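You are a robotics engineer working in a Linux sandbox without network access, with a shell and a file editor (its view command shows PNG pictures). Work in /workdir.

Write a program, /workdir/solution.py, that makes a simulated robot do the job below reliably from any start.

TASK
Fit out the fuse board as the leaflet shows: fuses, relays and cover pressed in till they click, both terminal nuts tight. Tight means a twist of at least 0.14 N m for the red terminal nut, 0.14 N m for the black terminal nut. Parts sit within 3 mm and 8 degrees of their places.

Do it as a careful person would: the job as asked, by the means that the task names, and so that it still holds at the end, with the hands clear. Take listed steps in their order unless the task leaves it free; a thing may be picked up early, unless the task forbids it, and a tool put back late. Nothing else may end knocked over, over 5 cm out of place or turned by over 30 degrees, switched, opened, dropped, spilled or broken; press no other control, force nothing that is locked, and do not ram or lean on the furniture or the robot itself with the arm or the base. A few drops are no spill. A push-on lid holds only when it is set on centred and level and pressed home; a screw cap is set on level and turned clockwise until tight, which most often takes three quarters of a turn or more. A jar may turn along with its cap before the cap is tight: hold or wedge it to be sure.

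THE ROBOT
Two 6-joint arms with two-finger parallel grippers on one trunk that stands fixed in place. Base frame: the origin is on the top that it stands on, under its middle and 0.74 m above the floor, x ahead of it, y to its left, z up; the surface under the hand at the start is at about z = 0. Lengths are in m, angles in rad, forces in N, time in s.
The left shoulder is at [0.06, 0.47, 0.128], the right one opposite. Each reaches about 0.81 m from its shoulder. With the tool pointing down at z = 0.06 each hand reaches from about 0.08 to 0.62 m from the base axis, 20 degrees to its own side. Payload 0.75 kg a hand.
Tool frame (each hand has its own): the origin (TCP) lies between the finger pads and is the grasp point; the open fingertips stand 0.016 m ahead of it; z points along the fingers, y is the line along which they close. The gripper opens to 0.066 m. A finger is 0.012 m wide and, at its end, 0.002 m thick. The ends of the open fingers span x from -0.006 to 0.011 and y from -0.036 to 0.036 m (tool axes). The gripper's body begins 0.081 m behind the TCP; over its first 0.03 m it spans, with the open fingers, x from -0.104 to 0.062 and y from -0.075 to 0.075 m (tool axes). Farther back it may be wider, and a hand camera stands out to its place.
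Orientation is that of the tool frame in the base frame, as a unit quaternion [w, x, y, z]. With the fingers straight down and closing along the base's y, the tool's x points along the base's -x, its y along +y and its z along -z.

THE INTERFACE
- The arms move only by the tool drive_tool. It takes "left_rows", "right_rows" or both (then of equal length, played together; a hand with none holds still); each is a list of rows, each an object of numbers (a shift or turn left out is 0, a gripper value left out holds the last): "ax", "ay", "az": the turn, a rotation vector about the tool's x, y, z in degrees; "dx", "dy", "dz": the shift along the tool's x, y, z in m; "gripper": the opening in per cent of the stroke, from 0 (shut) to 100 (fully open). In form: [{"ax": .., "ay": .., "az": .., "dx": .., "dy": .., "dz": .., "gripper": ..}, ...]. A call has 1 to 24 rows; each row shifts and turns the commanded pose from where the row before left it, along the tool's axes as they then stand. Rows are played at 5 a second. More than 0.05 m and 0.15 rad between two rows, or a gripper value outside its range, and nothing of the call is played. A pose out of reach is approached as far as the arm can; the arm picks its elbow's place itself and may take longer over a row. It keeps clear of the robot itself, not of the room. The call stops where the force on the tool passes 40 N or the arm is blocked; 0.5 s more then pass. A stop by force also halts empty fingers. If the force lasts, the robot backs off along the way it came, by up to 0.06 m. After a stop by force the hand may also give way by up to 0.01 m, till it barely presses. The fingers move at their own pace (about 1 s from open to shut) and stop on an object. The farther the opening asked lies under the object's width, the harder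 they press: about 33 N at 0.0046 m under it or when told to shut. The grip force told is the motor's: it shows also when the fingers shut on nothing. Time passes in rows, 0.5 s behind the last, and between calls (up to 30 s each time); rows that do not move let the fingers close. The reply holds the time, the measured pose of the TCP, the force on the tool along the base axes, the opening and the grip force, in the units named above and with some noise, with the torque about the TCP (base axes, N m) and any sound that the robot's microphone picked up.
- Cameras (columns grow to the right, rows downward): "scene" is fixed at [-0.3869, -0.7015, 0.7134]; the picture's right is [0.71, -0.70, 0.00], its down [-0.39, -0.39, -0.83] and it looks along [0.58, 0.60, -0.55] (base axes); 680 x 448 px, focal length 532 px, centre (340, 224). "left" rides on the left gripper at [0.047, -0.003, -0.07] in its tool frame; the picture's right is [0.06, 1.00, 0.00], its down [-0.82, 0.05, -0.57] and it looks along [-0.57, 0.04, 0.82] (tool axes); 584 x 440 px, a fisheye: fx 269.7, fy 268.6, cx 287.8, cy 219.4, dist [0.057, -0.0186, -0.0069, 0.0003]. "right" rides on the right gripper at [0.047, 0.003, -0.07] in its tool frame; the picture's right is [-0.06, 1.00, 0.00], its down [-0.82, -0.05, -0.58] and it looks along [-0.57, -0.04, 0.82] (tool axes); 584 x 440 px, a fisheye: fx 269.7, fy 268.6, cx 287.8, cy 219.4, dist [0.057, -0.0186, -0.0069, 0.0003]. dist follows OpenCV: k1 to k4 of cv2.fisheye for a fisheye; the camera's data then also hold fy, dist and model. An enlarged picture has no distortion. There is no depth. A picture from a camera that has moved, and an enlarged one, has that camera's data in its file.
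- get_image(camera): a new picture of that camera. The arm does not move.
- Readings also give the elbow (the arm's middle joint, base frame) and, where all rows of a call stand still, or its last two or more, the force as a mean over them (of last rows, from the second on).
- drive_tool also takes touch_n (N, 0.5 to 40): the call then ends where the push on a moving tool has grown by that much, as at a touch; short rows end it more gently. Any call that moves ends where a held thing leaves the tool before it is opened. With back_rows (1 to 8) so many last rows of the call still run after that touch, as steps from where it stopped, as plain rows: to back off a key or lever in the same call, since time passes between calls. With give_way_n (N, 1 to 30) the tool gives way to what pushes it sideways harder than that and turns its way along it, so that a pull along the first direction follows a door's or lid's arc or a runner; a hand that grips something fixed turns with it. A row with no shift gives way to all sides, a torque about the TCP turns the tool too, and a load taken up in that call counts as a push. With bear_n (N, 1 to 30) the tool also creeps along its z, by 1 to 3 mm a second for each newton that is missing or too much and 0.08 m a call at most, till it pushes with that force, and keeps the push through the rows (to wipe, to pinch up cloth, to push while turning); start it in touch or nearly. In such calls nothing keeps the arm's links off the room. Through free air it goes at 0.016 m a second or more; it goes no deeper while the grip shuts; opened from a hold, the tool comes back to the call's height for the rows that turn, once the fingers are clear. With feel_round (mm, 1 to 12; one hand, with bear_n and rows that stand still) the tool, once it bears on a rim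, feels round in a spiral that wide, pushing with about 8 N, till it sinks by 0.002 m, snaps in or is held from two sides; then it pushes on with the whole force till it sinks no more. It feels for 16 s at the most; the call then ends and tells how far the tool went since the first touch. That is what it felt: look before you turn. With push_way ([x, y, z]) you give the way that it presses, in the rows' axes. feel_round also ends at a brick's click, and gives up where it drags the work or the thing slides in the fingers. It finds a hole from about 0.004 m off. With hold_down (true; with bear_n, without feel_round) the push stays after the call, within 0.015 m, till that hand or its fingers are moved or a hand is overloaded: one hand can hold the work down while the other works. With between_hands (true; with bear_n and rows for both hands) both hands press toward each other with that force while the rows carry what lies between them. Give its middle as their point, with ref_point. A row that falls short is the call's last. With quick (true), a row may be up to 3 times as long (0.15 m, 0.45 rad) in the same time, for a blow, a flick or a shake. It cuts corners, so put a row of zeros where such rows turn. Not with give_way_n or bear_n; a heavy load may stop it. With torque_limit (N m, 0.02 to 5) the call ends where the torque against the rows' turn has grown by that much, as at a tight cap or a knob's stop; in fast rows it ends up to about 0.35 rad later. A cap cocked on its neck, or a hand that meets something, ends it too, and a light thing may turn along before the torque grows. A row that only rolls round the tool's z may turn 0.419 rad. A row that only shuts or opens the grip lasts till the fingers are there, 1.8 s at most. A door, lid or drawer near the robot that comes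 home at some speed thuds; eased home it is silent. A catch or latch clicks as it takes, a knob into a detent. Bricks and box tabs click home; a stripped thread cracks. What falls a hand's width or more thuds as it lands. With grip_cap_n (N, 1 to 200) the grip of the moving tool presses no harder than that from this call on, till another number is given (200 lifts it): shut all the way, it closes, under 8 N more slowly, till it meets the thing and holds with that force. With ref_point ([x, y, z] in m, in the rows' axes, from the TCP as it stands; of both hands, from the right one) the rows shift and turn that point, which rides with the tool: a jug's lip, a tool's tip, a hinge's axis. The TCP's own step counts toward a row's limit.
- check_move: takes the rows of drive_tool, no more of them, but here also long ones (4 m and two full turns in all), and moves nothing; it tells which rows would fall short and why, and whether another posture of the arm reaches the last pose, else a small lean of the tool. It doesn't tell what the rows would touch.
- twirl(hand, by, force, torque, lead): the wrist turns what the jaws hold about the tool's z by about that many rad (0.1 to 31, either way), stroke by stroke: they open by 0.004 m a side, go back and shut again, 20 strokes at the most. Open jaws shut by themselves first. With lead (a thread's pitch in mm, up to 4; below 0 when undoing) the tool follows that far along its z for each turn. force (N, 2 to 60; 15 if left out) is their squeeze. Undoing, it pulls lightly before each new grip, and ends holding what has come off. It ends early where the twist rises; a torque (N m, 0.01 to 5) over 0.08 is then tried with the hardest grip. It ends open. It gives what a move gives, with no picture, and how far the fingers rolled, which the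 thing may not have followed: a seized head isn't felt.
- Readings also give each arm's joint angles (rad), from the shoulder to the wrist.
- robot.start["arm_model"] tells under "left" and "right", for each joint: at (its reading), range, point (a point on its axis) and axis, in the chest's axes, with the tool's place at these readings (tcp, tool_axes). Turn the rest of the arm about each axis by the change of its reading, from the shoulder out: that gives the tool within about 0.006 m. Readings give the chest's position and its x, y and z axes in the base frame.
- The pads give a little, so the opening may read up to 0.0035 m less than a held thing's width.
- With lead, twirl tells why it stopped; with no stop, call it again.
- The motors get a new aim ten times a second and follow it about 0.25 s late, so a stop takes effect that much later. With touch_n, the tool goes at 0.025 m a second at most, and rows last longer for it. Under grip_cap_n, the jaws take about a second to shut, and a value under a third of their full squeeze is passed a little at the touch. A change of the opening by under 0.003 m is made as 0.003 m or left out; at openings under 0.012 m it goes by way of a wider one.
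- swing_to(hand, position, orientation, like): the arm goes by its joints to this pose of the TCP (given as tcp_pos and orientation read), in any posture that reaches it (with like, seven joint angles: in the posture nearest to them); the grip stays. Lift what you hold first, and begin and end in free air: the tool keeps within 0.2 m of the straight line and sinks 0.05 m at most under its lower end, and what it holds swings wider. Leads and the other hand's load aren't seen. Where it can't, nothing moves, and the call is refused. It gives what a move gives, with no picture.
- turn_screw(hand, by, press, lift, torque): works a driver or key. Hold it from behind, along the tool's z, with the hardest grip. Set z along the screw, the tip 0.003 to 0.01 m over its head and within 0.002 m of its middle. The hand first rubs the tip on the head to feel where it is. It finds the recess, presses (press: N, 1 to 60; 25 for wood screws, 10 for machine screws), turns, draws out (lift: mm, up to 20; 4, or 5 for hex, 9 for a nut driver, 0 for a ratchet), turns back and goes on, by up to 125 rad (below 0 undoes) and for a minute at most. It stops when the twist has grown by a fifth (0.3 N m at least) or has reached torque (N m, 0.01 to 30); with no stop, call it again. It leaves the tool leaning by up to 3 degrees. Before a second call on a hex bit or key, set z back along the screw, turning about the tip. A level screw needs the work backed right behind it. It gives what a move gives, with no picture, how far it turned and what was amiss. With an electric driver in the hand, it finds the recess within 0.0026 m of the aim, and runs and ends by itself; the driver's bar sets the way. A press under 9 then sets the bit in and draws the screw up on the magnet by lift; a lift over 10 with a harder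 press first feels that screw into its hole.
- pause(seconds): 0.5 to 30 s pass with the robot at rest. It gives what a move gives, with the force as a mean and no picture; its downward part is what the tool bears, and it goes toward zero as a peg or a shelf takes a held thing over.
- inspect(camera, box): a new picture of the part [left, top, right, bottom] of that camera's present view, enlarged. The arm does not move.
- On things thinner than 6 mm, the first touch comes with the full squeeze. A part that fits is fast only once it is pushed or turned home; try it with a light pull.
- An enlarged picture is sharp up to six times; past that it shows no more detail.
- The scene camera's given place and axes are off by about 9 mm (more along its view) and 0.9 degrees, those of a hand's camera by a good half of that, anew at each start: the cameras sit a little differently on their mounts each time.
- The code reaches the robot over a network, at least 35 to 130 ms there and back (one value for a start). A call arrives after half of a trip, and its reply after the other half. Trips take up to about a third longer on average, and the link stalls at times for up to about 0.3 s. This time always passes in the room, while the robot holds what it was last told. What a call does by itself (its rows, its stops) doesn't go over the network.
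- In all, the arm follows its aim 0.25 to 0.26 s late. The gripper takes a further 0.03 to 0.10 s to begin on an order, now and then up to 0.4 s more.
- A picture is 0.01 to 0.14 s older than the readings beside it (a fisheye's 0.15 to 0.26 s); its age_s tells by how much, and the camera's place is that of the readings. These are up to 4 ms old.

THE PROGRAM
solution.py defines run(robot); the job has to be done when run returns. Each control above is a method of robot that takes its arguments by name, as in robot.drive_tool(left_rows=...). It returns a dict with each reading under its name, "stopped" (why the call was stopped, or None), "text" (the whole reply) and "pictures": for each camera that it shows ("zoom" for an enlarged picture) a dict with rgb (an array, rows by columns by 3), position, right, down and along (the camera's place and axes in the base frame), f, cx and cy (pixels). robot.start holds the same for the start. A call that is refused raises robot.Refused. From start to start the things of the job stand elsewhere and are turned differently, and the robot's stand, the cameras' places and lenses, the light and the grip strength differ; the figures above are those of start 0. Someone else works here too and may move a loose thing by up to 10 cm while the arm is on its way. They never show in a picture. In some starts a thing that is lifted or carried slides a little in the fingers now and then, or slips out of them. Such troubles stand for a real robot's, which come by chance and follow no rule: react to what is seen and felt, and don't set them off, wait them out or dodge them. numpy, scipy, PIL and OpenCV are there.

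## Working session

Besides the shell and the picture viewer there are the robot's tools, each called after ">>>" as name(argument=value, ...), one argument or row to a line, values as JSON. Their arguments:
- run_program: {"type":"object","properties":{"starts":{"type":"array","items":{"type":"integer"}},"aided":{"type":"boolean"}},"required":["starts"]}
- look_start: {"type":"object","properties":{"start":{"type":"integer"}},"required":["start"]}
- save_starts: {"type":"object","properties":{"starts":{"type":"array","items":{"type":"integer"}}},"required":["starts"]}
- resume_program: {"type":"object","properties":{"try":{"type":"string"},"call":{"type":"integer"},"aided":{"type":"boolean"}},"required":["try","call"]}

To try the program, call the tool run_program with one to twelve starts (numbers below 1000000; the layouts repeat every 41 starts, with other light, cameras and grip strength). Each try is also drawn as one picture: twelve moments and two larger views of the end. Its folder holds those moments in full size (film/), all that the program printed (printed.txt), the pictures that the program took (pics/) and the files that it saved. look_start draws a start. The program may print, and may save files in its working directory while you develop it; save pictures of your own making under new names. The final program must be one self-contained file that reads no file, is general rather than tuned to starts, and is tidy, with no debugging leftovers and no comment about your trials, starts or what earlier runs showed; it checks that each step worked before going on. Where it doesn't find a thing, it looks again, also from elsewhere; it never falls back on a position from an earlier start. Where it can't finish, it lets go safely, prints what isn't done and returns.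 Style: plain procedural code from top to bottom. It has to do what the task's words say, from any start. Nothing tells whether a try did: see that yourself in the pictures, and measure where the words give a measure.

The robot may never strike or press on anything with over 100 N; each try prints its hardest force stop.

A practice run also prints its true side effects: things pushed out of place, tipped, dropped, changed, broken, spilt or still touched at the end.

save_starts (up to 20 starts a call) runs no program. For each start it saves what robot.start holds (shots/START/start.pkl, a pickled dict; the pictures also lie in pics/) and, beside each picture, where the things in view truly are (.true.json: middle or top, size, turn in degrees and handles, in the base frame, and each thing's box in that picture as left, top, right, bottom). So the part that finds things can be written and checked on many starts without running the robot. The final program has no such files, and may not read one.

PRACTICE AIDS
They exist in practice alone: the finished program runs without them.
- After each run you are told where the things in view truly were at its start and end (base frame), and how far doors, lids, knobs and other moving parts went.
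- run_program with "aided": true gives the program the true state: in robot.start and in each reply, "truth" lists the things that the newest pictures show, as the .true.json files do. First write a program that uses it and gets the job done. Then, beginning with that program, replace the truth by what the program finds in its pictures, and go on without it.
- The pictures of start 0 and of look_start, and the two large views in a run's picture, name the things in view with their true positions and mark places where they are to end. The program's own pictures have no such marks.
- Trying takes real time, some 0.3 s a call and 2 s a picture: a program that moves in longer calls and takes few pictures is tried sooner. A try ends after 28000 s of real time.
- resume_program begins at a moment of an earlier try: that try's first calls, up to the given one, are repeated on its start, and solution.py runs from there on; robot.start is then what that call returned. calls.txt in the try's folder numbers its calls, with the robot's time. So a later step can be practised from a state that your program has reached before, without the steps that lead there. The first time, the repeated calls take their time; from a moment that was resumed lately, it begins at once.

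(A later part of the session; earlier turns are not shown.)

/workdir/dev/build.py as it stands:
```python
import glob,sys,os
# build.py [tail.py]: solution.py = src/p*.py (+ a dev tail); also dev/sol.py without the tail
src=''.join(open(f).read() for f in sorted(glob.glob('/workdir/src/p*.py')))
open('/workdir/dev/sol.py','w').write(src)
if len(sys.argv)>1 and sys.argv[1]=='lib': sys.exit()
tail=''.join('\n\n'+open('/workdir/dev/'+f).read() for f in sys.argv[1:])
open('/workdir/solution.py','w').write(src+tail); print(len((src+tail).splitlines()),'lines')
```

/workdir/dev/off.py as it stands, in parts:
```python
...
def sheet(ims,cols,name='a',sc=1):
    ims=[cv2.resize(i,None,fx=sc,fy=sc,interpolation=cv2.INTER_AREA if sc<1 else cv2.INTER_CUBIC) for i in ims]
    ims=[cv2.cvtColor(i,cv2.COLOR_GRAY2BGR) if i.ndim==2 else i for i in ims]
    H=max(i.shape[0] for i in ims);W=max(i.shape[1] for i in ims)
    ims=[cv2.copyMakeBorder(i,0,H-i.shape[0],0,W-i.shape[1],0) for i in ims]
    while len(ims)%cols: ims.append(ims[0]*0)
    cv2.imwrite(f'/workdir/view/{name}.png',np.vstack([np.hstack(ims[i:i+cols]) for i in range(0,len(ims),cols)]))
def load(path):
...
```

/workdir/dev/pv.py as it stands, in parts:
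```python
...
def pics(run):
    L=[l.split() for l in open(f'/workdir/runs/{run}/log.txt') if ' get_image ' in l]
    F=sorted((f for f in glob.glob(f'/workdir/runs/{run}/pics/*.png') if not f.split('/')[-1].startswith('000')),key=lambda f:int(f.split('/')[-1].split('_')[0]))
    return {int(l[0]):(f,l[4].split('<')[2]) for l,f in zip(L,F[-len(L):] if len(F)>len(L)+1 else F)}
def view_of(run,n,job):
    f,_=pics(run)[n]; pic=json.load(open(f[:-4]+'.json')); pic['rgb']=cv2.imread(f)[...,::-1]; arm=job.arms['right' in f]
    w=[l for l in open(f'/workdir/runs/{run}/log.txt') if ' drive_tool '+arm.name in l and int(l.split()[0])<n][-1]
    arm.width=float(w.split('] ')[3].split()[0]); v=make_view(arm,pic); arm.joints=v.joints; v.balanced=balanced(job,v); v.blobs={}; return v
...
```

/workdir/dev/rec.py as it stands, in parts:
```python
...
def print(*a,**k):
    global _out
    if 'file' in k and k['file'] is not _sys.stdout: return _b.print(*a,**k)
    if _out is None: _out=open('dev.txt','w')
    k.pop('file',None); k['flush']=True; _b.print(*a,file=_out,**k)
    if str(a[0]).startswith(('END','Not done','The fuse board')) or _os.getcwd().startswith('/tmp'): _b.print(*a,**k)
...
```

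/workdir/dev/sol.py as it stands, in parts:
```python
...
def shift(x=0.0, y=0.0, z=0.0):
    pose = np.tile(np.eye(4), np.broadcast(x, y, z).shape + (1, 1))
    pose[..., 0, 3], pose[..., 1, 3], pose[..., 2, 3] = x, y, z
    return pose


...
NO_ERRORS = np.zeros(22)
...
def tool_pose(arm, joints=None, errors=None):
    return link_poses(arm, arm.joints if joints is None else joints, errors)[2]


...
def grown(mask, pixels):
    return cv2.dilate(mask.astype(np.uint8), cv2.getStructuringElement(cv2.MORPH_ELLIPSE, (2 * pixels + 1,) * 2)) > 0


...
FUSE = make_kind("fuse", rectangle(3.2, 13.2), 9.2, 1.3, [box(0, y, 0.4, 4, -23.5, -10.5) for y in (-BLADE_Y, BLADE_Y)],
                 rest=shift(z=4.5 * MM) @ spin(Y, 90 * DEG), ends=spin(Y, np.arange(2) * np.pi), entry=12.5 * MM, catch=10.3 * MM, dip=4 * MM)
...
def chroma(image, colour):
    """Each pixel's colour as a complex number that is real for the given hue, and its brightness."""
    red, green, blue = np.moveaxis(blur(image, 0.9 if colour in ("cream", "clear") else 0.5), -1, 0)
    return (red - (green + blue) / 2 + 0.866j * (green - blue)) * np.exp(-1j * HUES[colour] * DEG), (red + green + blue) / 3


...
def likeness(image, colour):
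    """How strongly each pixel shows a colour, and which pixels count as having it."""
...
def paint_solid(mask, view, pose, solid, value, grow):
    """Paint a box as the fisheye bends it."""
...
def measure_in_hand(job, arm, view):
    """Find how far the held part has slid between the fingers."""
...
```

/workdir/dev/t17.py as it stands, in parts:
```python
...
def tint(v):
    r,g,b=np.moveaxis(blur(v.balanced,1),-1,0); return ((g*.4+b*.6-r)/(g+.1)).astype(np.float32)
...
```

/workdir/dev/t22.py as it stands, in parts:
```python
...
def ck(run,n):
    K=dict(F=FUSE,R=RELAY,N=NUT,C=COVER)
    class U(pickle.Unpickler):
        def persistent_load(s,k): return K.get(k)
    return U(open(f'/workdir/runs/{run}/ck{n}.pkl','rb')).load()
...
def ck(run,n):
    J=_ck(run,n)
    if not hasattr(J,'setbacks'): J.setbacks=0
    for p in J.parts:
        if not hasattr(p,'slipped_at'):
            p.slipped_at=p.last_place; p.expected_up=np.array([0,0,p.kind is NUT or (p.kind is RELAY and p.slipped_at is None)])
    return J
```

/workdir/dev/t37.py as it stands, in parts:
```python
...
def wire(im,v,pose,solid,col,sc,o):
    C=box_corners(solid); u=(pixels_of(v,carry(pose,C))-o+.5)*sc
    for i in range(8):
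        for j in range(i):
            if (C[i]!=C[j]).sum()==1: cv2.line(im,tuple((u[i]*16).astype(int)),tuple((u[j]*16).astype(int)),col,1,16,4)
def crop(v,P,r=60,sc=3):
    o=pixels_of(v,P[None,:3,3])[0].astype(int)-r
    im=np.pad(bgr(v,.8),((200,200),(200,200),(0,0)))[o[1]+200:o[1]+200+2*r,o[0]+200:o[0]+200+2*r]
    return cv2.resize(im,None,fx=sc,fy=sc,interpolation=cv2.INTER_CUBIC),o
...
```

View /workdir/runs/053_start182/film.png

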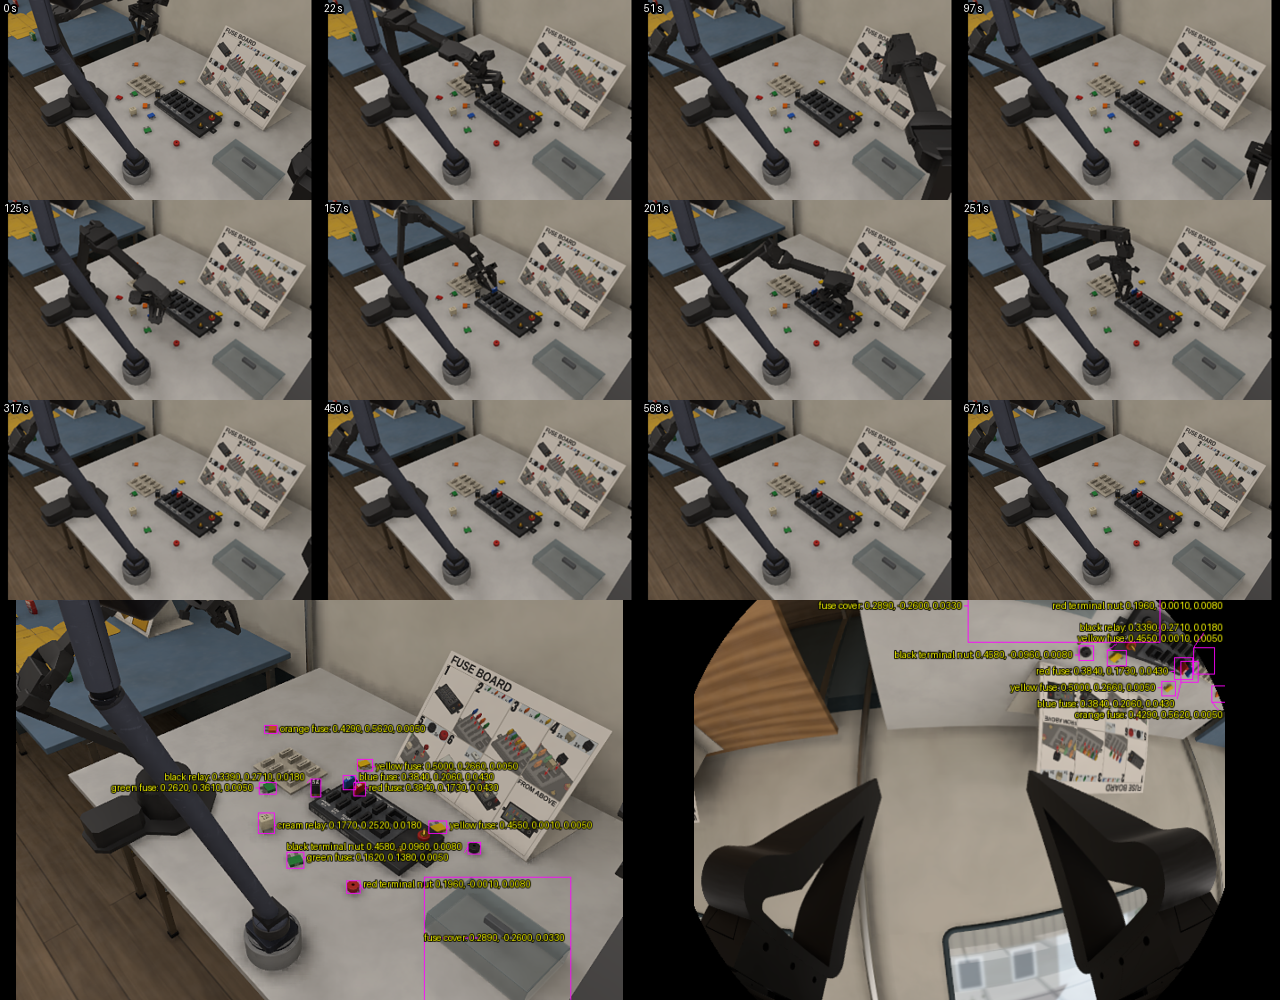

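```bash
cd /workdir/runs/053_start182; sed -n 168,176p log.txt | cut -c1-260; cd /workdir/dev; python3 - <<'E'
import pickle, numpy as np
exec(open('sol.py').read())
np.set_printoptions(precision=3,suppress=True,linewidth=200)
M=pickle.load(open('../runs/053_start182/moves.pkl','rb'))
arm=Record(shoulder=shift(.06,.47,.128),errors=NO_ERRORS)
for m in M:
    if 170<=m['n']<=174:
        print(m['n'],m['who'],m['j0']); 
        for a in m['aims']: print('   ',a,tool_pose(arm,a,m['errors'])[:3,3])
E
grep -v "inhand\|refit\|board\|lined\|crept\|pressed\|^CK" ../runs/053_start193/dev.txt | cut -c1-200
```

```text
168 228.4 drive_tool left g<glide<pick_up<g {'left_rows': 3} [0.2511, 0.2549, 0.0166] [-0.8, 2.0, -0.4] [-0.07, -0.03, 0.03] 0.0409 []
169 229.4 drive_tool left set_fingers<pick_up<g<fetch<fit_part<g {'left_rows': 1, 'grip_cap_n': 200} [0.2512, 0.2549, 0.0166] [1.3, -0.2, 0.1] [0.08, 0.12, 0.01] 0.028 []
170 231.2 drive_tool left g<glide<rise<pick_up {'left_rows': 6} [0.2518, 0.2545, 0.055] [-0.8, 1.7, -2.9] [-0.07, -0.04, -0.01] 0.028 []
171 231.2 get_image left look<look<pick_up<g<fetch<fit_part {'camera': 'left'}     
172 231.2 check_move left allowed<travel<set_down<fetch<fit_part<g {'left_rows': 24}     every row is in reach
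173 236.9 drive_tool left g<travel<set_down<fetch {'left_rows': 24} [0.0916, 0.067, 0.1588] [-0.2, -3.2, 1.4] [-0.01, 0.09, 0.06] 0.0 ['heard: thud, thud', 'stopped in row 20 (left hand): the held thing left the tool; the commanded pose is now the measured one
174 238.4 drive_tool left set_fingers<free_hands<g<persist<run<run {'left_rows': 1, 'grip_cap_n': 200} [0.0916, 0.067, 0.1588] [-0.7, -3.4, 1.0] [0.18, 0.07, 0.03] 0.0406 []
175 240.0 drive_tool left g<glide<rise<free_hands {'left_rows': 5} [0.091, 0.0668, 0.1851] [-0.4, -1.6, -1.7] [-0.04, 0.04, 0.02] 0.0406 []
176 240.0 check_move left allowed<glance<look_at<search<g<locate {'left_rows': 24}     every row is in reach
170 ['follow', 'glide', 'rise', 'pick_up'] [-0.827  0.135  2.18  -0.029  0.991 -0.162]
    [-0.827  0.101  2.163 -0.028  1.027 -0.163] [0.255 0.257 0.032]
    [-0.827  0.079  2.151 -0.028  1.062 -0.164] [0.255 0.257 0.042]
    [-0.828  0.057  2.138 -0.027  1.096 -0.165] [0.255 0.257 0.052]
    [-0.828  0.037  2.124 -0.026  1.131 -0.166] [0.255 0.258 0.062]
    [-0.828  0.037  2.124 -0.026  1.131 -0.166] [0.255 0.258 0.062]
    [-0.827  0.048  2.13  -0.028  1.129 -0.165] [0.253 0.259 0.057]
173 ['follow', 'travel', 'set_down', 'fetch'] [-0.827  0.055  2.127 -0.027  1.129 -0.162]
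    [-0.827  0.025  2.127 -0.027  1.129 -0.162] [0.255 0.258 0.065]
    [-1.573 -0.08   1.834  0.196  1.022  1.4  ] [0.096 0.07  0.195]
    [-1.573  0.262  1.834  0.196  1.022  1.4  ] [0.096 0.071 0.056]
    [-1.573  0.292  1.834  0.196  1.022  1.4  ] [0.096 0.073 0.044]
    [-1.573  0.292  1.834  0.196  1.022  1.4  ] [0.096 0.073 0.044]
    [-1.57   0.28   1.84   0.194  1.023  1.399] [0.096 0.075 0.047]
  search 40@90 14 missing []
PART 0 blue fuse 40@90
  exam 45@106 (array([379.95,  -3.78,   4.5 ]), 'zaxis', array([-0.85, -0.53, -0.  ]), 'sure', 0.14, 'flat', True)
  stage [  90.74  -52.39   90.74  400.   -175.      4.5 ] cpu 4
  pick 45@106 right cost 3.7 [  -0.   -100.01   -0.     14.34    0.      1.01] 0.041
  exam 64@145 (array([ 400.37, -176.45,    4.5 ]), 'zaxis', array([ 0.5 , -0.87, -0.  ]), 'sure', 0.13, 'flat', True)
  pick 64@145 right cost 5.5 [  -0.   -144.01   -0.     14.44    0.      9.66] 0.041
TIPS 98@202 True
PART 1 red fuse 98@202
  exam 102@208 (array([239.51, 258.04,  21.21]), 'zaxis', array([ 0.47, -0.83,  0.29]), 'sure', 0.07, 'flat', False)
  stage [ 18.99 -71.75 -26.21 100.   175.    16.69] cpu 44
  pick 161@208 left cost 8.0 [ 107.29 -112.39    4.91    4.74    4.64   17.12] 0.021
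  exam 201@340 (array([ 88.55, 154.55,  14.5 ]), 'zaxis', array([-0.92, -0.4 ,  0.  ]), 'sure', 0.09, 'flat', True)
  pick 202@340 left cost 4.0 [ 100.85 -100.85   41.77    0.      7.64    5.52] 0.021
PART 2 orange fuse 225@379
  exam 234@391 (array([63.11, 63.74,  4.5 ]), 'zaxis', array([0.47, 0.88, 0.  ]), 'sure', 0.16, 'flat', True)
  pick 235@391 left cost 6.1 [171.2   -0.    55.63 -14.44   0.     9.66] 0.041
TIPS 270@452 True
PART 3 green fuse 270@452
  exam 281@479 (array([319.92, 173.62,   8.99]), 'zaxis', array([-0.38, -0.92,  0.12]), 'sure', 0.05, 'flat', False)
  stage [ 90.74 -52.39  90.74 100.   100.     4.5 ] cpu 7
  pick 287@479 left cost 5.3 [-137.9     0.    115.71   14.08   -0.      2.48] 0.041
  exam 308@521 (array([ 98.68, 101.62,   4.5 ]), 'zaxis', array([ 0.53, -0.85, -0.  ]), 'sure', 0.14, 'flat', True)
  pick 308@521 right cost 5.6 [  -0.   -144.01   -0.     14.44    0.      9.66] 0.041
TIPS 341@578 True
PART 4 yellow fuse 341@578
  exam 350@589 (array([160.52, 356.41,   4.5 ]), 'zaxis', array([0.41, 0.91, 0.  ]), 'sure', 0.16, 'flat', True)
  stage [-23.51  87.76  23.51 100.   175.     4.5 ] cpu 3
  pick 382@589 left cost 4.4 [ 90.01  -0.   155.9  -11.12   0.   -13.35] 0.041
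  exam 408@628 (array([ 99.11, 175.78,   4.5 ]), 'zaxis', array([0.87, 0.5 , 0.  ]), 'sure', 0.12, 'flat', True)
  pick 410@628 left cost 6.8 [162.48  -0.    77.5  -15.5    0.     6.76] 0.041
TIPS 442@676 True
PART 5 green fuse 442@676
  exam 446@683 (array([358.43, 245.91,   4.5 ]), 'zaxis', array([ 0.98, -0.17, -0.  ]), 'sure', 0.09, 'flat', True)
  stage [ 90.74 -52.39  90.74 100.   175.     4.5 ] cpu 3
  pick 468@683 left cost 3.9 [  0.   -80.01   0.    12.78   0.    -9.87] 0.041
  exam 492@715 (array([ 98.83, 175.07,   4.5 ]), 'zaxis', array([ 0.5 , -0.87, -0.  ]), 'sure', 0.16, 'flat', True)
  pick 492@715 right cost 6.1 [  -0.   -144.01   -0.     14.4     0.     12.16] 0.041
Setback with the green fuse: the fingers did not get it.
  RECOVER 502@736
PART 5 green fuse 504@739
  search 513@753 81 missing []
  exam 521@763 (array([ 43.27, 217.91,   4.5 ]), 'zaxis', array([ 0.5 , -0.87, -0.  ]), 'sure', 0.13, 'flat', True)
  stage [ 90.74 -52.39  90.74 100.   200.     4.5 ] cpu 5
  pick 588@763 left cost 3.3 [-137.9     0.    115.71   12.78   -0.      9.87] 0.041
  exam 613@802 (array([ 99.96, 199.34,   4.5 ]), 'zaxis', array([ 0.5 , -0.87, -0.  ]), 'sure', 0.12, 'flat', True)
  pick 613@802 right cost 6.3 [  -0.   -144.01   -0.     14.4     0.     12.16] 0.041
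TIPS 653@870 True
PART 6 yellow fuse 653@870
  exam 659@877 (array([145.56, 284.04,  14.5 ]), 'zaxis', array([-1.  , -0.02,  0.  ]), 'sure', 0.09, 'flat', True)
  stage [-87.63 -24.2   24.2  100.   175.    14.5 ] cpu 11
  pick 836@877 left cost 1.6 [-58.11  75.74  58.11  -1.63  -6.09   3.  ] 0.021
  exam 860@942 (array([103.85, 178.13,  14.5 ]), 'zaxis', array([-0.53,  0.85,  0.  ]), 'sure', 0.14, 'flat', True)
  pick 862@942 left cost 5.1 [-102.81 -102.81  -39.46   -0.     -7.34    5.91] 0.021
Setback with the yellow fuse: it has turned in the fingers.
  RECOVER 876@969
PART 6 yellow fuse 885@987
  exam 893@994 (array([103.9 , 176.57,  14.5 ]), 'zaxis', array([-0.54,  0.84, -0.  ]), 'sure', 0.09, 'flat', True)
  stage [-88.1   21.66 -21.66 125.   175.    14.5 ] cpu 10
  pick 1046@994 left cost 1.2 [-54.34 -54.34 -77.6   -0.    -3.44  -6.04] 0.021
  exam 1069@1052 (array([124.24, 174.01,  14.5 ]), 'zaxis', array([0.46, 0.89, 0.  ]), 'sure', 0.1, 'flat', True)
  pick 1071@1052 left cost 4.3 [ 102.81 -102.81   39.46    0.      7.34    5.91] 0.021
Setback with the yellow fuse: it has turned in the fingers.
  RECOVER 1084@1076
PART 6 yellow fuse 1092@1091
  exam 1100@1098 (array([125.77, 175.82,  14.5 ]), 'zaxis', array([ 0.46,  0.89, -0.  ]), 'sure', 0.11, 'flat', True)
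  stage [-70.47  67.42 -67.42 125.   175.    14.5 ] cpu 9
  pick 1243@1098 left cost 1.3 [-50.54 -69.35 -63.55   1.63  -5.47  -4.01] 0.021
  exam 1269@1153 (array([123.57, 184.67,  14.5 ]), 'zaxis', array([1.  , 0.07, 0.  ]), 'sure', 0.08, 'flat', True)
  pick 1269@1153 left cost 5.8 [-102.81 -102.81  -39.46   -0.     -9.79   13.12] 0.021
Setback with the yellow fuse: it has turned in the fingers.
  RECOVER 1281@1174
PART 6 yellow fuse 1289@1189
  exam 1297@1198 (array([122.14, 185.59,  14.5 ]), 'zaxis', array([ 1.  ,  0.07, -0.  ]), 'sure', 0.1, 'flat', True)
  stage [ 87.13  26.57  26.57 125.   125.    14.5 ] cpu 8
  pick 1437@1198 left cost 1.3 [ 72.95 -53.17  83.45  -1.63   5.47  -4.01] 0.021
  exam 1461@1250 (array([131.92, 132.07,  14.5 ]), 'zaxis', array([ 0.56, -0.83,  0.  ]), 'sure', 0.09, 'flat', True)
  pick 1461@1250 right cost 8.2 [-98.86 -98.86 -44.02  -0.   -10.85  13.81] 0.021
Setback with the yellow fuse: it has turned in the fingers.
  RECOVER 1473@1278
PART 6 yellow fuse 1479@1290
  exam 1487@1304 (array([131.32, 134.59,  14.5 ]), 'zaxis', array([ 0.55, -0.83, -0.  ]), 'sure', 0.1, 'flat', True)
  stage [ -26.52 -112.53  112.53  100.    150.     14.5 ] cpu 9
  pick 1588@1304 left cost 1.3 [-76.59  76.59  64.26  -0.    -4.44   5.35] 0.021
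  exam 1611@1356 (array([ 99.91, 150.2 ,  14.5 ]), 'zaxis', array([-0.43, -0.9 ,  0.  ]), 'sure', 0.15, 'flat', True)
  stage [-67.16 -72.5   72.5  125.   150.    14.5 ] cpu 10
  pick 1764@1356 left cost 1.2 [-65.59  81.88  52.16  -1.63  -5.47   4.01] 0.021
  exam 1789@1420 (array([123.9, 155.4,  14.5]), 'zaxis', array([-0.99, -0.1 ,  0.  ]), 'sure', 0.13, 'flat', True)
  pick 1791@1420 left cost 3.8 [-102.81 -102.81  -39.46   -0.     -7.34    5.91] 0.021
Setback with the yellow fuse: it has turned in the fingers.
  RECOVER 1805@1447
PART 6 yellow fuse 1814@1467
  exam 1823@1478 (array([122.91, 154.86,  14.5 ]), 'zaxis', array([-1. , -0.1, -0. ]), 'sure', 0.11, 'flat', True)
  stage [  34.4  -106.85 -106.85  100.    125.     14.5 ] cpu 7
  pick 1963@1478 left cost 1.3 [ 87.26  69.9  -76.28   1.63   5.47   4.01] 0.021
  exam 1988@1530 (array([108.8 , 131.66,  14.5 ]), 'zaxis', array([-0.6,  0.8,  0. ]), 'sure', 0.11, 'flat', True)
  pick 1990@1530 left cost 4.3 [ 102.81 -102.81   39.46    0.      7.34    5.91] 0.021
PART 7 orange fuse 2016@1571
  exam 2023@1586 (array([139.71,  35.8 ,   4.5 ]), 'zaxis', array([-0.88,  0.47,  0.  ]), 'sure', 0.12, 'flat', True)
  stage [ 46.73  80.93 -46.73 100.   125.     4.5 ] cpu 8
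  pick 2030@1586 left cost 3.4 [  0.   100.01   0.   -12.78   0.     9.87] 0.041
  exam 2053@1634 (array([ 99.12, 125.15,   4.5 ]), 'zaxis', array([ 0.5 , -0.87, -0.  ]), 'sure', 0.15, 'flat', True)
  pick 2053@1634 right cost 5.9 [  -0.   -144.01   -0.     14.44    0.      9.66] 0.041
    felt 2076@1691 [ 1.27  1.73  0.46 -3.48  0.81  9.02] 7 stopped in row 2 (right hand): the force on the tool changed
Setback with the orange fuse: it has turned in the fingers.
  RECOVER 2080@1694
PART 7 orange fuse 2088@1710
  exam 2095@1727 (array([100.33, 126.17,   4.5 ]), 'zaxis', array([ 0.5 , -0.87, -0.  ]), 'sure', 0.14, 'flat', True)
  stage [ 90.74 -52.39  90.74 100.    75.     4.5 ] cpu 4
  pick 2133@1727 left cost 3.2 [-137.9     0.    115.71   12.78   -0.      9.87] 0.041
  exam 2152@1767 (array([99.06, 76.13,  4.5 ]), 'zaxis', array([ 0.5 , -0.87, -0.  ]), 'sure', 0.14, 'flat', True)
  pick 2152@1767 right cost 6.1 [  -0.   -141.01   -0.     14.83    0.      6.39] 0.041
    felt 2174@1811 [ 0.45  2.21  0.54 -1.41 -2.09  4.27] 7 stopped in row 2 (right hand): it sank and bears again, or i
TIPS 2187@1832 True
PART 8 cream relay 2187@1832
  exam 2196@1843 (array([ 93.71, 271.84,  23.  ]), 'zaxis', array([0., 0., 1.]), 'sure', 0.22, 'flat', True)
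  pick 2198@1843 left cost 3.3 [173.88  -0.    46.59  -7.95   0.    10.77] 0.034
    felt 2216@1876 [ 0.01 -1.96 -1.16  1.66 -0.69 -0.74] 9 stopped in row 2 (left hand): it sank and bears again, or is
PART 9 black relay 2218@1879
  exam 2222@1887 (array([348.18,  44.53,  22.75]), 'zaxis', array([0., 0., 1.]), 'sure', 0.11, 'flat', False)
  pick 2222@1887 right cost 2.6 [179.33  -0.    15.69  -5.26   0.    12.58] 0.034
    felt 2242@1936 [ 1.11  0.97  0.22 -0.84 -0.54 -0.07] 10 stopped in row 2 (right hand): it sank and bears again, or i
PART 10 black terminal nut 2244@1938
  exam 2251@1947 (array([114.02, -77.34,  10.  ]), 'zaxis', array([0., 0., 1.]), 'sure', 0.2, 'flat', True)
  pick 2251@1947 right cost 2.1 [  0.   180.01   0.    -0.     0.    10.3 ] 0.036
    twist 2334@2165 True
PART 11 red terminal nut 2336@2168
  exam 2344@2174 (array([  86.93, -316.51,   10.  ]), 'zaxis', array([0., 0., 1.]), 'sure', 0.2, 'flat', True)
  pick 2347@2174 right cost 3.0 [-127.29  127.29    0.     -0.     -0.     10.3 ] 0.036
    twist 2425@2383 True
PART 12 clear cover 2427@2386
  exam 2431@2392 (array([ 304.08, -351.94,   54.95]), 'zaxis', array([-0., -0.,  1.]), 'sure', 1.0, 'flat', True)
  pick 2432@2392 right cost 2.5 [-180.01    0.      0.     -4.5     0.     12.3 ] 0.026
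END t 2427.6 calls 2456 pics 219 {'thud': 0, 'pop': 0, 'crack': 0, 'left the tool': 0, 'snap': 11} setbacks 7 MB 234 cpu 286
```

```bash
cd /workdir/runs; for r in 185 189 203; do grep -B6 -A3 Setback 053_start$r/dev.txt | cut -c1-200; echo; done; grep -l "left the tool" */log.txt | head -30
```

```text
TIPS 125@219 True
CK 125 
PART 2 orange fuse 125@219
  exam 129@225 (array([481.72, 102.58,   4.5 ]), 'zaxis', array([-0.74, -0.67, -0.  ]), 'sure', 0.07, 'flat', True)
  stage [-69.29 -69.29 -69.29 500.   200.     4.5 ] cpu 3
  pick 129@225 left cost 3.9 [ -0.   -90.01  -0.    13.3    0.    -4.5 ] 0.041
Setback with the orange fuse: it is not where it was.
  RECOVER 131@231
CK 131 
PART 2 orange fuse 131@231

  search 24@58 10 missing []
CK 24 
PART 0 blue fuse 24@58
  exam 29@78 (array([220.51, 186.86,   4.5 ]), 'zaxis', array([ 1.  , -0.07, -0.  ]), 'sure', 0.13, 'flat', True)
  pick 29@78 left cost 5.9 [  -0.   -141.01   -0.     14.83    0.      6.39] 0.041
Setback with the blue fuse: it is not where it was.
  RECOVER 32@88
CK 32 
PART 0 blue fuse 32@88

    felt 215@360 [ 1.1  -1.58  0.09  0.51  0.8   5.94] 4 stopped in row 2 (left hand): it sank and bears again, or is
    pressed 217@363 [ 1.26 -1.9   0.15  0.26  0.62  2.14] 5 
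CK 219 
PART 5 green fuse 219@366
  exam 223@374 (array([331.  , 371.96,   4.5 ]), 'zaxis', array([-0.98, -0.21, -0.  ]), 'sure', 0.17, 'flat', True)
  pick 225@374 left cost 7.1 [  -0.   -141.01   -0.     14.48    0.     13.11] 0.041
Setback with the green fuse: it is not where it was.
  RECOVER 229@381
CK 229 
PART 5 green fuse 229@381

029_start3/log.txt
037_start1/log.txt
037_start7/log.txt
042_start121/log.txt
042_start87/log.txt
044_start87/log.txt
045_start87/log.txt
053_start182/log.txt
```

```bash
cd /workdir/dev; cat pv.py; grep -n "sight_seat" ../runs/053_start193/log.txt | awk '$1+0>860 && $1+0<2020' | cut -c1-120; sed -n '/PART 6/,/PART 7/p' ../runs/053_start193/dev.txt | grep "inhand\|Setback\|pick\|refit\|lined\|pressed" | cut -c1-150
```

```text
"""pv.py RUN n n ... (two numbers with a dash: range): contact sheet of the program's pictures, by call number. -z: zoom on the fingers"""
from off import *
import sys,json
def pics(run):
    L=[l.split() for l in open(f'/workdir/runs/{run}/log.txt') if ' get_image ' in l]
    F=sorted((f for f in glob.glob(f'/workdir/runs/{run}/pics/*.png') if not f.split('/')[-1].startswith('000')),key=lambda f:int(f.split('/')[-1].split('_')[0]))
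    return {int(l[0]):(f,l[4].split('<')[2]) for l,f in zip(L,F[-len(L):] if len(F)>len(L)+1 else F)}
def view_of(run,n,job):
    f,_=pics(run)[n]; pic=json.load(open(f[:-4]+'.json')); pic['rgb']=cv2.imread(f)[...,::-1]; arm=job.arms['right' in f]
    w=[l for l in open(f'/workdir/runs/{run}/log.txt') if ' drive_tool '+arm.name in l and int(l.split()[0])<n][-1]
    arm.width=float(w.split('] ')[3].split()[0]); v=make_view(arm,pic); arm.joints=v.joints; v.balanced=balanced(job,v); v.blobs={}; return v
if __name__=='__main__':
    ims=[]; z='-z' in sys.argv
    for a in sys.argv[1:]:
        if a=='-z': continue
        if 'start' in a: P=pics(a); continue
        lo,hi=(int(x) for x in (a.split('-')*2)[:2])
        for n in P:
            if lo<=n<=hi:
                im=(255*(cv2.imread(P[n][0])/255)**.6).astype(np.uint8)
                im=cv2.resize(im[70:240,180:405],None,fx=1.6,fy=1.6,interpolation=cv2.INTER_CUBIC) if z else im[:340,52:532].copy()
                cv2.putText(im,f"{n} {P[n][1]}",(5,20),0,.6,(0,255,255),2); ims.append(im)
    sheet(ims,4 if z else 3)
876:876 969.0 get_image left look<look<sight_seat<line_up<g<put_in {'camera': 'left'}     
1084:1084 1075.7 get_image left look<look<sight_seat<line_up<g<put_in {'camera': 'left'}     
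1281:1281 1174.2 get_image left look<look<sight_seat<line_up<g<put_in {'camera': 'left'}     
1473:1473 1278.2 get_image right look<look<sight_seat<line_up<g<put_in {'camera': 'right'}     
1805:1805 1446.7 get_image left look<look<sight_seat<line_up<g<put_in {'camera': 'left'}     
2007:2007 1558.9 get_image left look<look<sight_seat<line_up<g<put_in {'camera': 'left'}     
2009:2009 1560.4 get_image left look<look<sight_seat<line_up<g<put_in {'camera': 'left'}     
  pick 836@877 left cost 1.6 [-58.11  75.74  58.11  -1.63  -6.09   3.  ] 0.021
    inhand 845@926 None [-0.  0.  0.  0.  0.  0.]
    refit [ 0.   -0.5  -0.    0.74  0.11 -0.86] w 0.0079
    inhand 848@930 None [-0.  0.  0.  0.  0.  0.]
  pick 862@942 left cost 5.1 [-102.81 -102.81  -39.46   -0.     -7.34    5.91] 0.021
    inhand 872@959 0.9 [-0.   -0.01  0.19 -0.02  0.08 -0.09]
    refit [ 0.02  0.13 -0.3  -1.09  0.48  0.49] w 0.0079
    inhand 876@969 1.0 [ 0.    0.01 -0.09 -0.01  0.16  0.03]
Setback with the yellow fuse: it has turned in the fingers.
    inhand 881@980 1.0 [-0.01  0.    0.44  0.01 -0.35 -0.02]
  pick 1046@994 left cost 1.2 [-54.34 -54.34 -77.6   -0.    -3.44  -6.04] 0.021
    inhand 1054@1033 1.0 [ 0.    0.05  0.04  0.13 -0.84  1.04]
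    refit [ 0.    0.56 -0.01 -0.6  -0.12  0.19] w 0.0079
    inhand 1057@1036 1.0 [ 0.    0.19 -0.01 -0.05  0.29 -0.26]
  pick 1071@1052 left cost 4.3 [ 102.81 -102.81   39.46    0.      7.34    5.91] 0.021
    inhand 1081@1068 0.62 [-0.   -0.   -0.16  0.05 -0.6  -0.12]
    refit [-0.06 -0.11 -0.54  0.06 -0.01  0.01] w 0.0079
    inhand 1084@1076 1.0 [-0.45  0.44  0.11 -0.43 -0.71 -1.56]
Setback with the yellow fuse: it has turned in the fingers.
    inhand 1088@1084 0.9 [ 0.    0.03  0.09  0.05  0.05 -0.35]
  pick 1243@1098 left cost 1.3 [-50.54 -69.35 -63.55   1.63  -5.47  -4.01] 0.021
    inhand 1254@1138 0.62 [-0.24 -1.53 -2.31  4.45  0.02 -0.77]
    refit [-0.    0.61 -0.01 -0.7  -0.17 -0.57] w 0.0079
    inhand 1257@1141 0.69 [ 0.16 -0.55  0.08  0.17 -0.09  0.56]
  pick 1269@1153 left cost 5.8 [-102.81 -102.81  -39.46   -0.     -9.79   13.12] 0.021
    inhand 1278@1167 None [ 0. -0. -0. -0. -0.  0.]
    refit [-0.01  0.02  0.05 -0.12  0.34  0.38] w 0.0079
    inhand 1281@1174 1.0 [ 0.    0.02 -0.22  0.05  0.34  0.49]
Setback with the yellow fuse: it has turned in the fingers.
    inhand 1285@1183 None [ 0. -0. -0.  0. -0.  0.]
  pick 1437@1198 left cost 1.3 [ 72.95 -53.17  83.45  -1.63   5.47  -4.01] 0.021
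    inhand 1446@1236 None [-0. -0. -0.  0.  0.  0.]
    refit [ 0.    0.05 -0.    0.29 -0.05  0.6 ] w 0.0079
    inhand 1449@1239 0.69 [ 0.26  1.62 -1.86 -4.07  0.31 -0.36]
  pick 1461@1250 right cost 8.2 [-98.86 -98.86 -44.02  -0.   -10.85  13.81] 0.021
    inhand 1471@1272 None [0. 0. 0. 0. 0. 0.]
    refit [-0.    0.17  0.    1.98  0.58  0.55] w 0.0079
    inhand 1473@1278 0.86 [ 0.   -0.01 -0.01 -0.1  -1.5  -0.25]
Setback with the yellow fuse: it has turned in the fingers.
    inhand 1475@1284 None [-0. -0. -0.  0. -0. -0.]
  pick 1588@1304 left cost 1.3 [-76.59  76.59  64.26  -0.    -4.44   5.35] 0.021
    inhand 1596@1338 1.0 [-0.    0.2  -0.02 -0.05 -0.17 -0.69]
    refit [-0.01  0.67 -0.    0.26 -0.    0.06] w 0.0079
    inhand 1599@1341 1.0 [-0.01  0.34 -0.    0.01  0.02  0.07]
  pick 1764@1356 left cost 1.2 [-65.59  81.88  52.16  -1.63  -5.47   4.01] 0.021
    inhand 1776@1403 None [ 0. -0.  0.  0. -0. -0.]
    refit [ 0.    0.44  0.01  0.34 -0.09  0.32] w 0.0079
    inhand 1779@1406 None [ 0. -0.  0.  0. -0. -0.]
  pick 1791@1420 left cost 3.8 [-102.81 -102.81  -39.46   -0.     -7.34    5.91] 0.021
    inhand 1801@1434 0.95 [ 0.43  0.   -0.27 -0.05 -0.02 -0.25]
    refit [ 0.01 -0.38 -0.15 -0.95  0.49  0.51] w 0.0079
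    inhand 1805@1447 1.0 [ 0.44 -0.43  0.28  0.41  0.95 -1.56]
Setback with the yellow fuse: it has turned in the fingers.
    inhand 1810@1461 0.9 [ 0.   -0.01 -0.07 -0.07  0.08 -0.41]
  pick 1963@1478 left cost 1.3 [ 87.26  69.9  -76.28   1.63   5.47   4.01] 0.021
    inhand 1973@1513 0.69 [ 0.17  1.42  2.2   4.7   0.13 -0.44]
    refit [-0.   -0.31 -0.    0.18  0.06  0.54] w 0.0079
    inhand 1976@1516 0.81 [-0.31  0.59 -0.48 -0.11  0.7  -0.21]
  pick 1990@1530 left cost 4.3 [ 102.81 -102.81   39.46    0.      7.34    5.91] 0.021
    inhand 2003@1550 0.9 [-0.   -0.02 -0.22 -0.02  0.15  0.06]
    refit [-0.02  0.27 -0.23  1.2  -0.53  0.54] w 0.0079
    inhand 2007@1559 1.0 [-0.    0.   -0.27  0.04 -0.15 -0.2 ]
    inhand 2009@1560 1.0 [ 0.   -0.    0.05  0.01 -0.01 -0.04]
    lined 2010@1562 [-0.09 -0.13 -0.03 -0.33 -0.06 14.92] 6 
    pressed 2014@1567 [-0.31  0.16 -0.18 -1.2  -0.38  1.06] 7 
```

```bash
cd /workdir/dev; python3 pv.py -z 053_start193 872 876 881 1084 1254 1281 1449 1473 1805 1973 2007 2009
```

```text
(no output)
```

View /workdir/view/a.png

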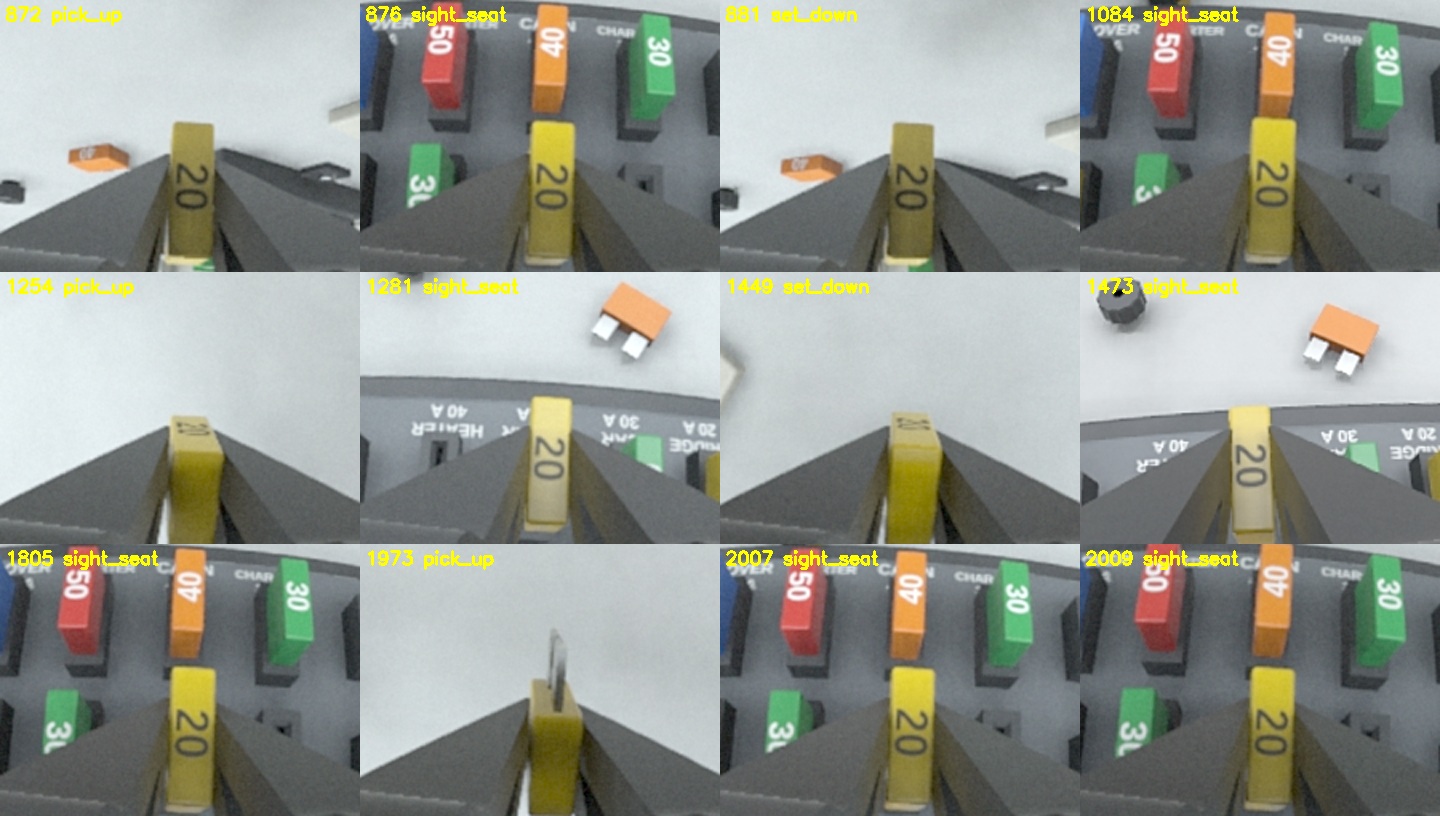

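```bash
cd /workdir/dev; cat t81.py; cat t37.py | head -60; cat off.py; grep -c "turned in the fingers" ../runs/04*/dev.txt ../runs/05*/dev.txt | grep -v ":0"
```

```text
from t37 import *
import sol,re
def old(J,v): return fit_board(J,v) or fit_edges(BOARD, J.board, [board_shot(J, v)], [6, 5, 4, 3, 2, 2, 1.5],np.r_[[0.004] * 3, 0.003, 0.003, 0.001])
def new(J,v):
    f=fit_board(J,v)
    if f: return f
    shot=board_shot(J,v)
    return max((fit_edges(BOARD, g, [shot], [4, 3, 2, 2, 1.5],np.r_[[0.004] * 3, 0.003, 0.003, 0.001]) for g in J.board@shift(*grid([-.002,0,.002],[-.002,0,.002]))),key=lambda f:f.matched)
for run in sys.argv[1:]:
    st,D=pickle.load(open(f'/workdir/runs/{run}/views.pkl','rb'))
    txt=open(f'/workdir/runs/{run}/dev.txt').read(); P=[(int(a),int(b)) for a,b in re.findall(r'PART (\d+) .* (\d+)@',txt)]
    for d in D:
        if d['tag']!='look' and d['tag']!='sight_seat': continue
        n=d['n']
        if n not in pics(run) or 'sight_seat' not in pics(run)[n][1]: continue
        i,c=[p for p in P if p[1]<n][-1]; J=ck(run,c); arm=J.arms[d['arm']=='right']
        if d['held'] is None: continue
        if np.abs(arm.errors-d['errors']).max()>0:
            c2=[p for p in P if p[1]>n]
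            if c2: J2=ck(run,c2[0][1]); J.board=J2.board
        arm.errors=d['errors']; arm.held=J.parts[i]; arm.held.pose=shift(1,1,1); arm.in_hand=d['in_hand']
        v=view_of(run,n,J); seat=seats(J,J.parts[i])[0]
        if fit_board(J,v): print(run[-3:],i,n,'full'); continue
        o=[(round(x.share,2),x.matched,((x.pose@inverse(J.board)@seat-seat)[:3,3])*1000) for x in (old(J,v),new(J,v))]
        print(run[-3:],i,n,*o[0],*o[1],'DIFF' if length(o[0][2]-o[1][2])>.7 else '',flush=True)
from pv import *
from t22 import ck
def wire(im,v,pose,solid,col,sc,o):
    C=box_corners(solid); u=(pixels_of(v,carry(pose,C))-o+.5)*sc
    for i in range(8):
        for j in range(i):
            if (C[i]!=C[j]).sum()==1: cv2.line(im,tuple((u[i]*16).astype(int)),tuple((u[j]*16).astype(int)),col,1,16,4)
def crop(v,P,r=60,sc=3):
    o=pixels_of(v,P[None,:3,3])[0].astype(int)-r
    im=np.pad(bgr(v,.8),((200,200),(200,200),(0,0)))[o[1]+200:o[1]+200+2*r,o[0]+200:o[0]+200+2*r]
    return cv2.resize(im,None,fx=sc,fy=sc,interpolation=cv2.INTER_CUBIC),o
if __name__=='__main__':
  run='033_start23'; J=ck(run,387); p=J.parts[5]; print(p.pose); ims=[]
  for n in [n for n in pics(run) if 357<n<420][:8]:
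    v=view_of(run,n,J); im,o=crop(v,p.pose)
    for s in FUSE.solids: wire(im,v,p.pose,s,(255,0,255),3,o)
    for s in RACK_SOLIDS: wire(im,v,J.board,s,(255,100,0),3,o)
    ims.append(im)
  sheet(ims,3,sc=1.3)
import os; os.environ['OMP_NUM_THREADS']='1'; os.environ['OPENBLAS_NUM_THREADS']='1'
import sys; sys.path.insert(0,'/workdir/dev')
import pickle,time,glob
import sol
from sol import *
np.set_printoptions(precision=2,suppress=True,linewidth=200)
def unpack(job,d):
    arm=job.arms[d['arm']=='right']; rgb=d['rgb'].astype(np.float32)
    v=Record(arm=arm,joints=d['joints'],width=d['width'],lens=d['lens'],rgb=rgb,grey=blur(np.log(rgb.mean(2)+12),0.7)); place_view(v); return v
def bgr(v,g=0.7): return np.ascontiguousarray((255*(v.rgb[:,:,::-1]/255)**g).astype(np.uint8))
def dots(im,px,col=(0,255,0),r=0.7,sc=1,o=(0,0)):
    for u in px:
        if np.isfinite(u).all() and abs(u).max()<3000: cv2.circle(im,tuple(int(c) for c in ((u-o+.5)*sc-.5)*16),int(r*16),col,-1,16,4)
    return im
def sheet(ims,cols,name='a',sc=1):
    ims=[cv2.resize(i,None,fx=sc,fy=sc,interpolation=cv2.INTER_AREA if sc<1 else cv2.INTER_CUBIC) for i in ims]
    ims=[cv2.cvtColor(i,cv2.COLOR_GRAY2BGR) if i.ndim==2 else i for i in ims]
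    H=max(i.shape[0] for i in ims);W=max(i.shape[1] for i in ims)
    ims=[cv2.copyMakeBorder(i,0,H-i.shape[0],0,W-i.shape[1],0) for i in ims]
    while len(ims)%cols: ims.append(ims[0]*0)
    cv2.imwrite(f'/workdir/view/{name}.png',np.vstack([np.hstack(ims[i:i+cols]) for i in range(0,len(ims),cols)]))
def load(path):
    st,D=pickle.load(open(path,'rb'))
    if len(st['pictures'])<3:
        for p in sorted(glob.glob('/workdir/runs/*_'+path.split('/')[-2].split('_')[1]+'/views.pkl')):
            st=pickle.load(open(p,'rb'))[0]
            if len(st['pictures'])==3: break
    robot=Record(start=st)
    job=Record(arms=[make_arm(robot,'left',1,[]),make_arm(robot,'right',-1,[])],parts=[],sightings=[],views=[],fixtures={},board_place=np.zeros(3),random=np.random.default_rng(0))
    V=[unpack(job,d) for d in D]
    for v,d in zip(V,D): v.tag=d.get('tag')
    return job,V,st
../runs/042_start105/dev.txt:1
../runs/042_start82/dev.txt:1
../runs/042_start84/dev.txt:2
../runs/042_start89/dev.txt:2
../runs/052_start168/dev.txt:1
../runs/052_start177/dev.txt:1
../runs/053_start193/dev.txt:6
```

```bash
cd /workdir/dev; cat > t90.py <<'E'
from t37 import *
import sol,re
ims=[]
for run in sys.argv[1:]:
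    st,D=pickle.load(open(f'/workdir/runs/{run}/views.pkl','rb'))
    txt=open(f'/workdir/runs/{run}/dev.txt').read(); P=[(int(a),int(b)) for a,b in re.findall(r'PART (\d+) .* (\d+)@',txt)]
    bad=[int(x) for x in re.findall(r'turned in the fingers.\n  RECOVER (\d+)',txt)]; PP=pics(run)
    L=open(f'/workdir/runs/{run}/log.txt').read().split('\n')
    for d in D:
        n=d['n']
        if n not in PP or 'sight_seat' not in PP[n][1] or d['held'] is None or d['held'][1]!='fuse': continue
        i,c=[p for p in P if p[1]<n][-1]; J=ck(run,c); arm=J.arms[d['arm']=='right']
        arm.errors=d['errors']; arm.held=J.parts[i]; arm.in_hand=d['in_hand']
        v=view_of(run,n,J)
        try: measure_in_hand(J,arm,v)
        except Setback: continue
        play=3 if 'line_up' in L[n-1] else 8
        outline, coloured = np.zeros(v.grey.shape, np.uint8), likeness(v.balanced, arm.held.colour)[1].astype(np.uint8)
        paint_solid(outline, v, tool_pose(arm, v.joints) @ arm.in_hand, FUSE.solids[0], 1, 0)
        for part in J.parts:
            if part is not arm.held and part.pose is not None: paint_solid(coloured, v, part.pose, part.kind.solids[0], 0, 4)
        ring=grown(outline, play + 4) & ~grown(outline, play); tint=chroma(v.balanced,arm.held.colour)[0].real
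        own=np.median(tint[outline>0]); r=[coloured[ring].mean()]+[(coloured*(tint>k*own))[ring].mean() for k in (.3,.45,.6)]
        if r[0]>.07 or n in bad:
            print(run,n,arm.held.colour,'w %.0f'%(arm.width*1000),play,'own %.2f'%own,np.array(r),'BAD' if n in bad else '',flush=True)
            im,o=crop(v,tool_pose(arm,v.joints)@arm.in_hand,60,2); wire(im,v,tool_pose(arm,v.joints)@arm.in_hand,FUSE.solids[0],(255,0,255),2,o); cv2.putText(im,f"{run[-3:]} {n}",(5,20),0,.6,(0,255,255),2); ims.append(im)
sheet(ims,6,name=f't90_{sys.argv[1]}')
E
python3 build.py lib; (timeout 500 python3 t90.py 053_start193 052_start168 052_start177 053_start190 > /tmp/a1.txt 2>&1 &  timeout 500 python3 t90.py 042_start105 042_start82 042_start84 042_start89 053_start201 > /tmp/a2.txt 2>&1; wait); cat /tmp/a1.txt /tmp/a2.txt
```

```text
053_start193 876 yellow w 8 3 own 0.31 [0.15 0.03 0.   0.  ] BAD
053_start193 1084 yellow w 8 3 own 0.33 [0.15 0.02 0.   0.  ] BAD
053_start193 1281 yellow w 8 3 own 0.23 [0.19 0.19 0.07 0.  ] BAD
053_start193 1473 yellow w 8 3 own 0.21 [0.31 0.31 0.24 0.03] BAD
053_start193 1805 yellow w 8 3 own 0.34 [0.2  0.01 0.   0.  ] BAD
053_start193 2007 yellow w 8 3 own 0.30 [0.13 0.02 0.   0.  ] 
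053_start193 2009 yellow w 8 3 own 0.31 [0.14 0.02 0.   0.  ] 
053_start193 2080 orange w 28 8 own 0.48 [0.25 0.24 0.21 0.15] BAD
052_start168 71 blue w 28 3 own 0.27 [0.08 0.08 0.07 0.04] 
052_start168 73 blue w 28 3 own 0.28 [0.09 0.09 0.06 0.03] 
052_start168 82 blue w 28 3 own 0.27 [0.23 0.23 0.21 0.16] BAD
052_start177 117 orange w 28 3 own 0.48 [0.24 0.19 0.12 0.04] BAD
042_start105 340 yellow w 28 3 own 0.43 [0.26 0.22 0.17 0.13] BAD
042_start82 119 blue w 28 3 own 0.33 [0.23 0.22 0.15 0.07] BAD
042_start84 359 green w 28 3 own 0.24 [0.25 0.25 0.23 0.03] BAD
042_start84 575 orange w 28 8 own 0.51 [0.1  0.03 0.   0.  ] 
042_start84 577 orange w 28 3 own 0.50 [0.26 0.22 0.13 0.02] BAD
042_start89 88 blue w 28 8 own 0.26 [0.08 0.08 0.04 0.01] 
042_start89 90 blue w 28 3 own 0.28 [0.27 0.27 0.26 0.24] BAD
042_start89 154 blue w 28 8 own 0.27 [0.25 0.25 0.23 0.21] BAD
```

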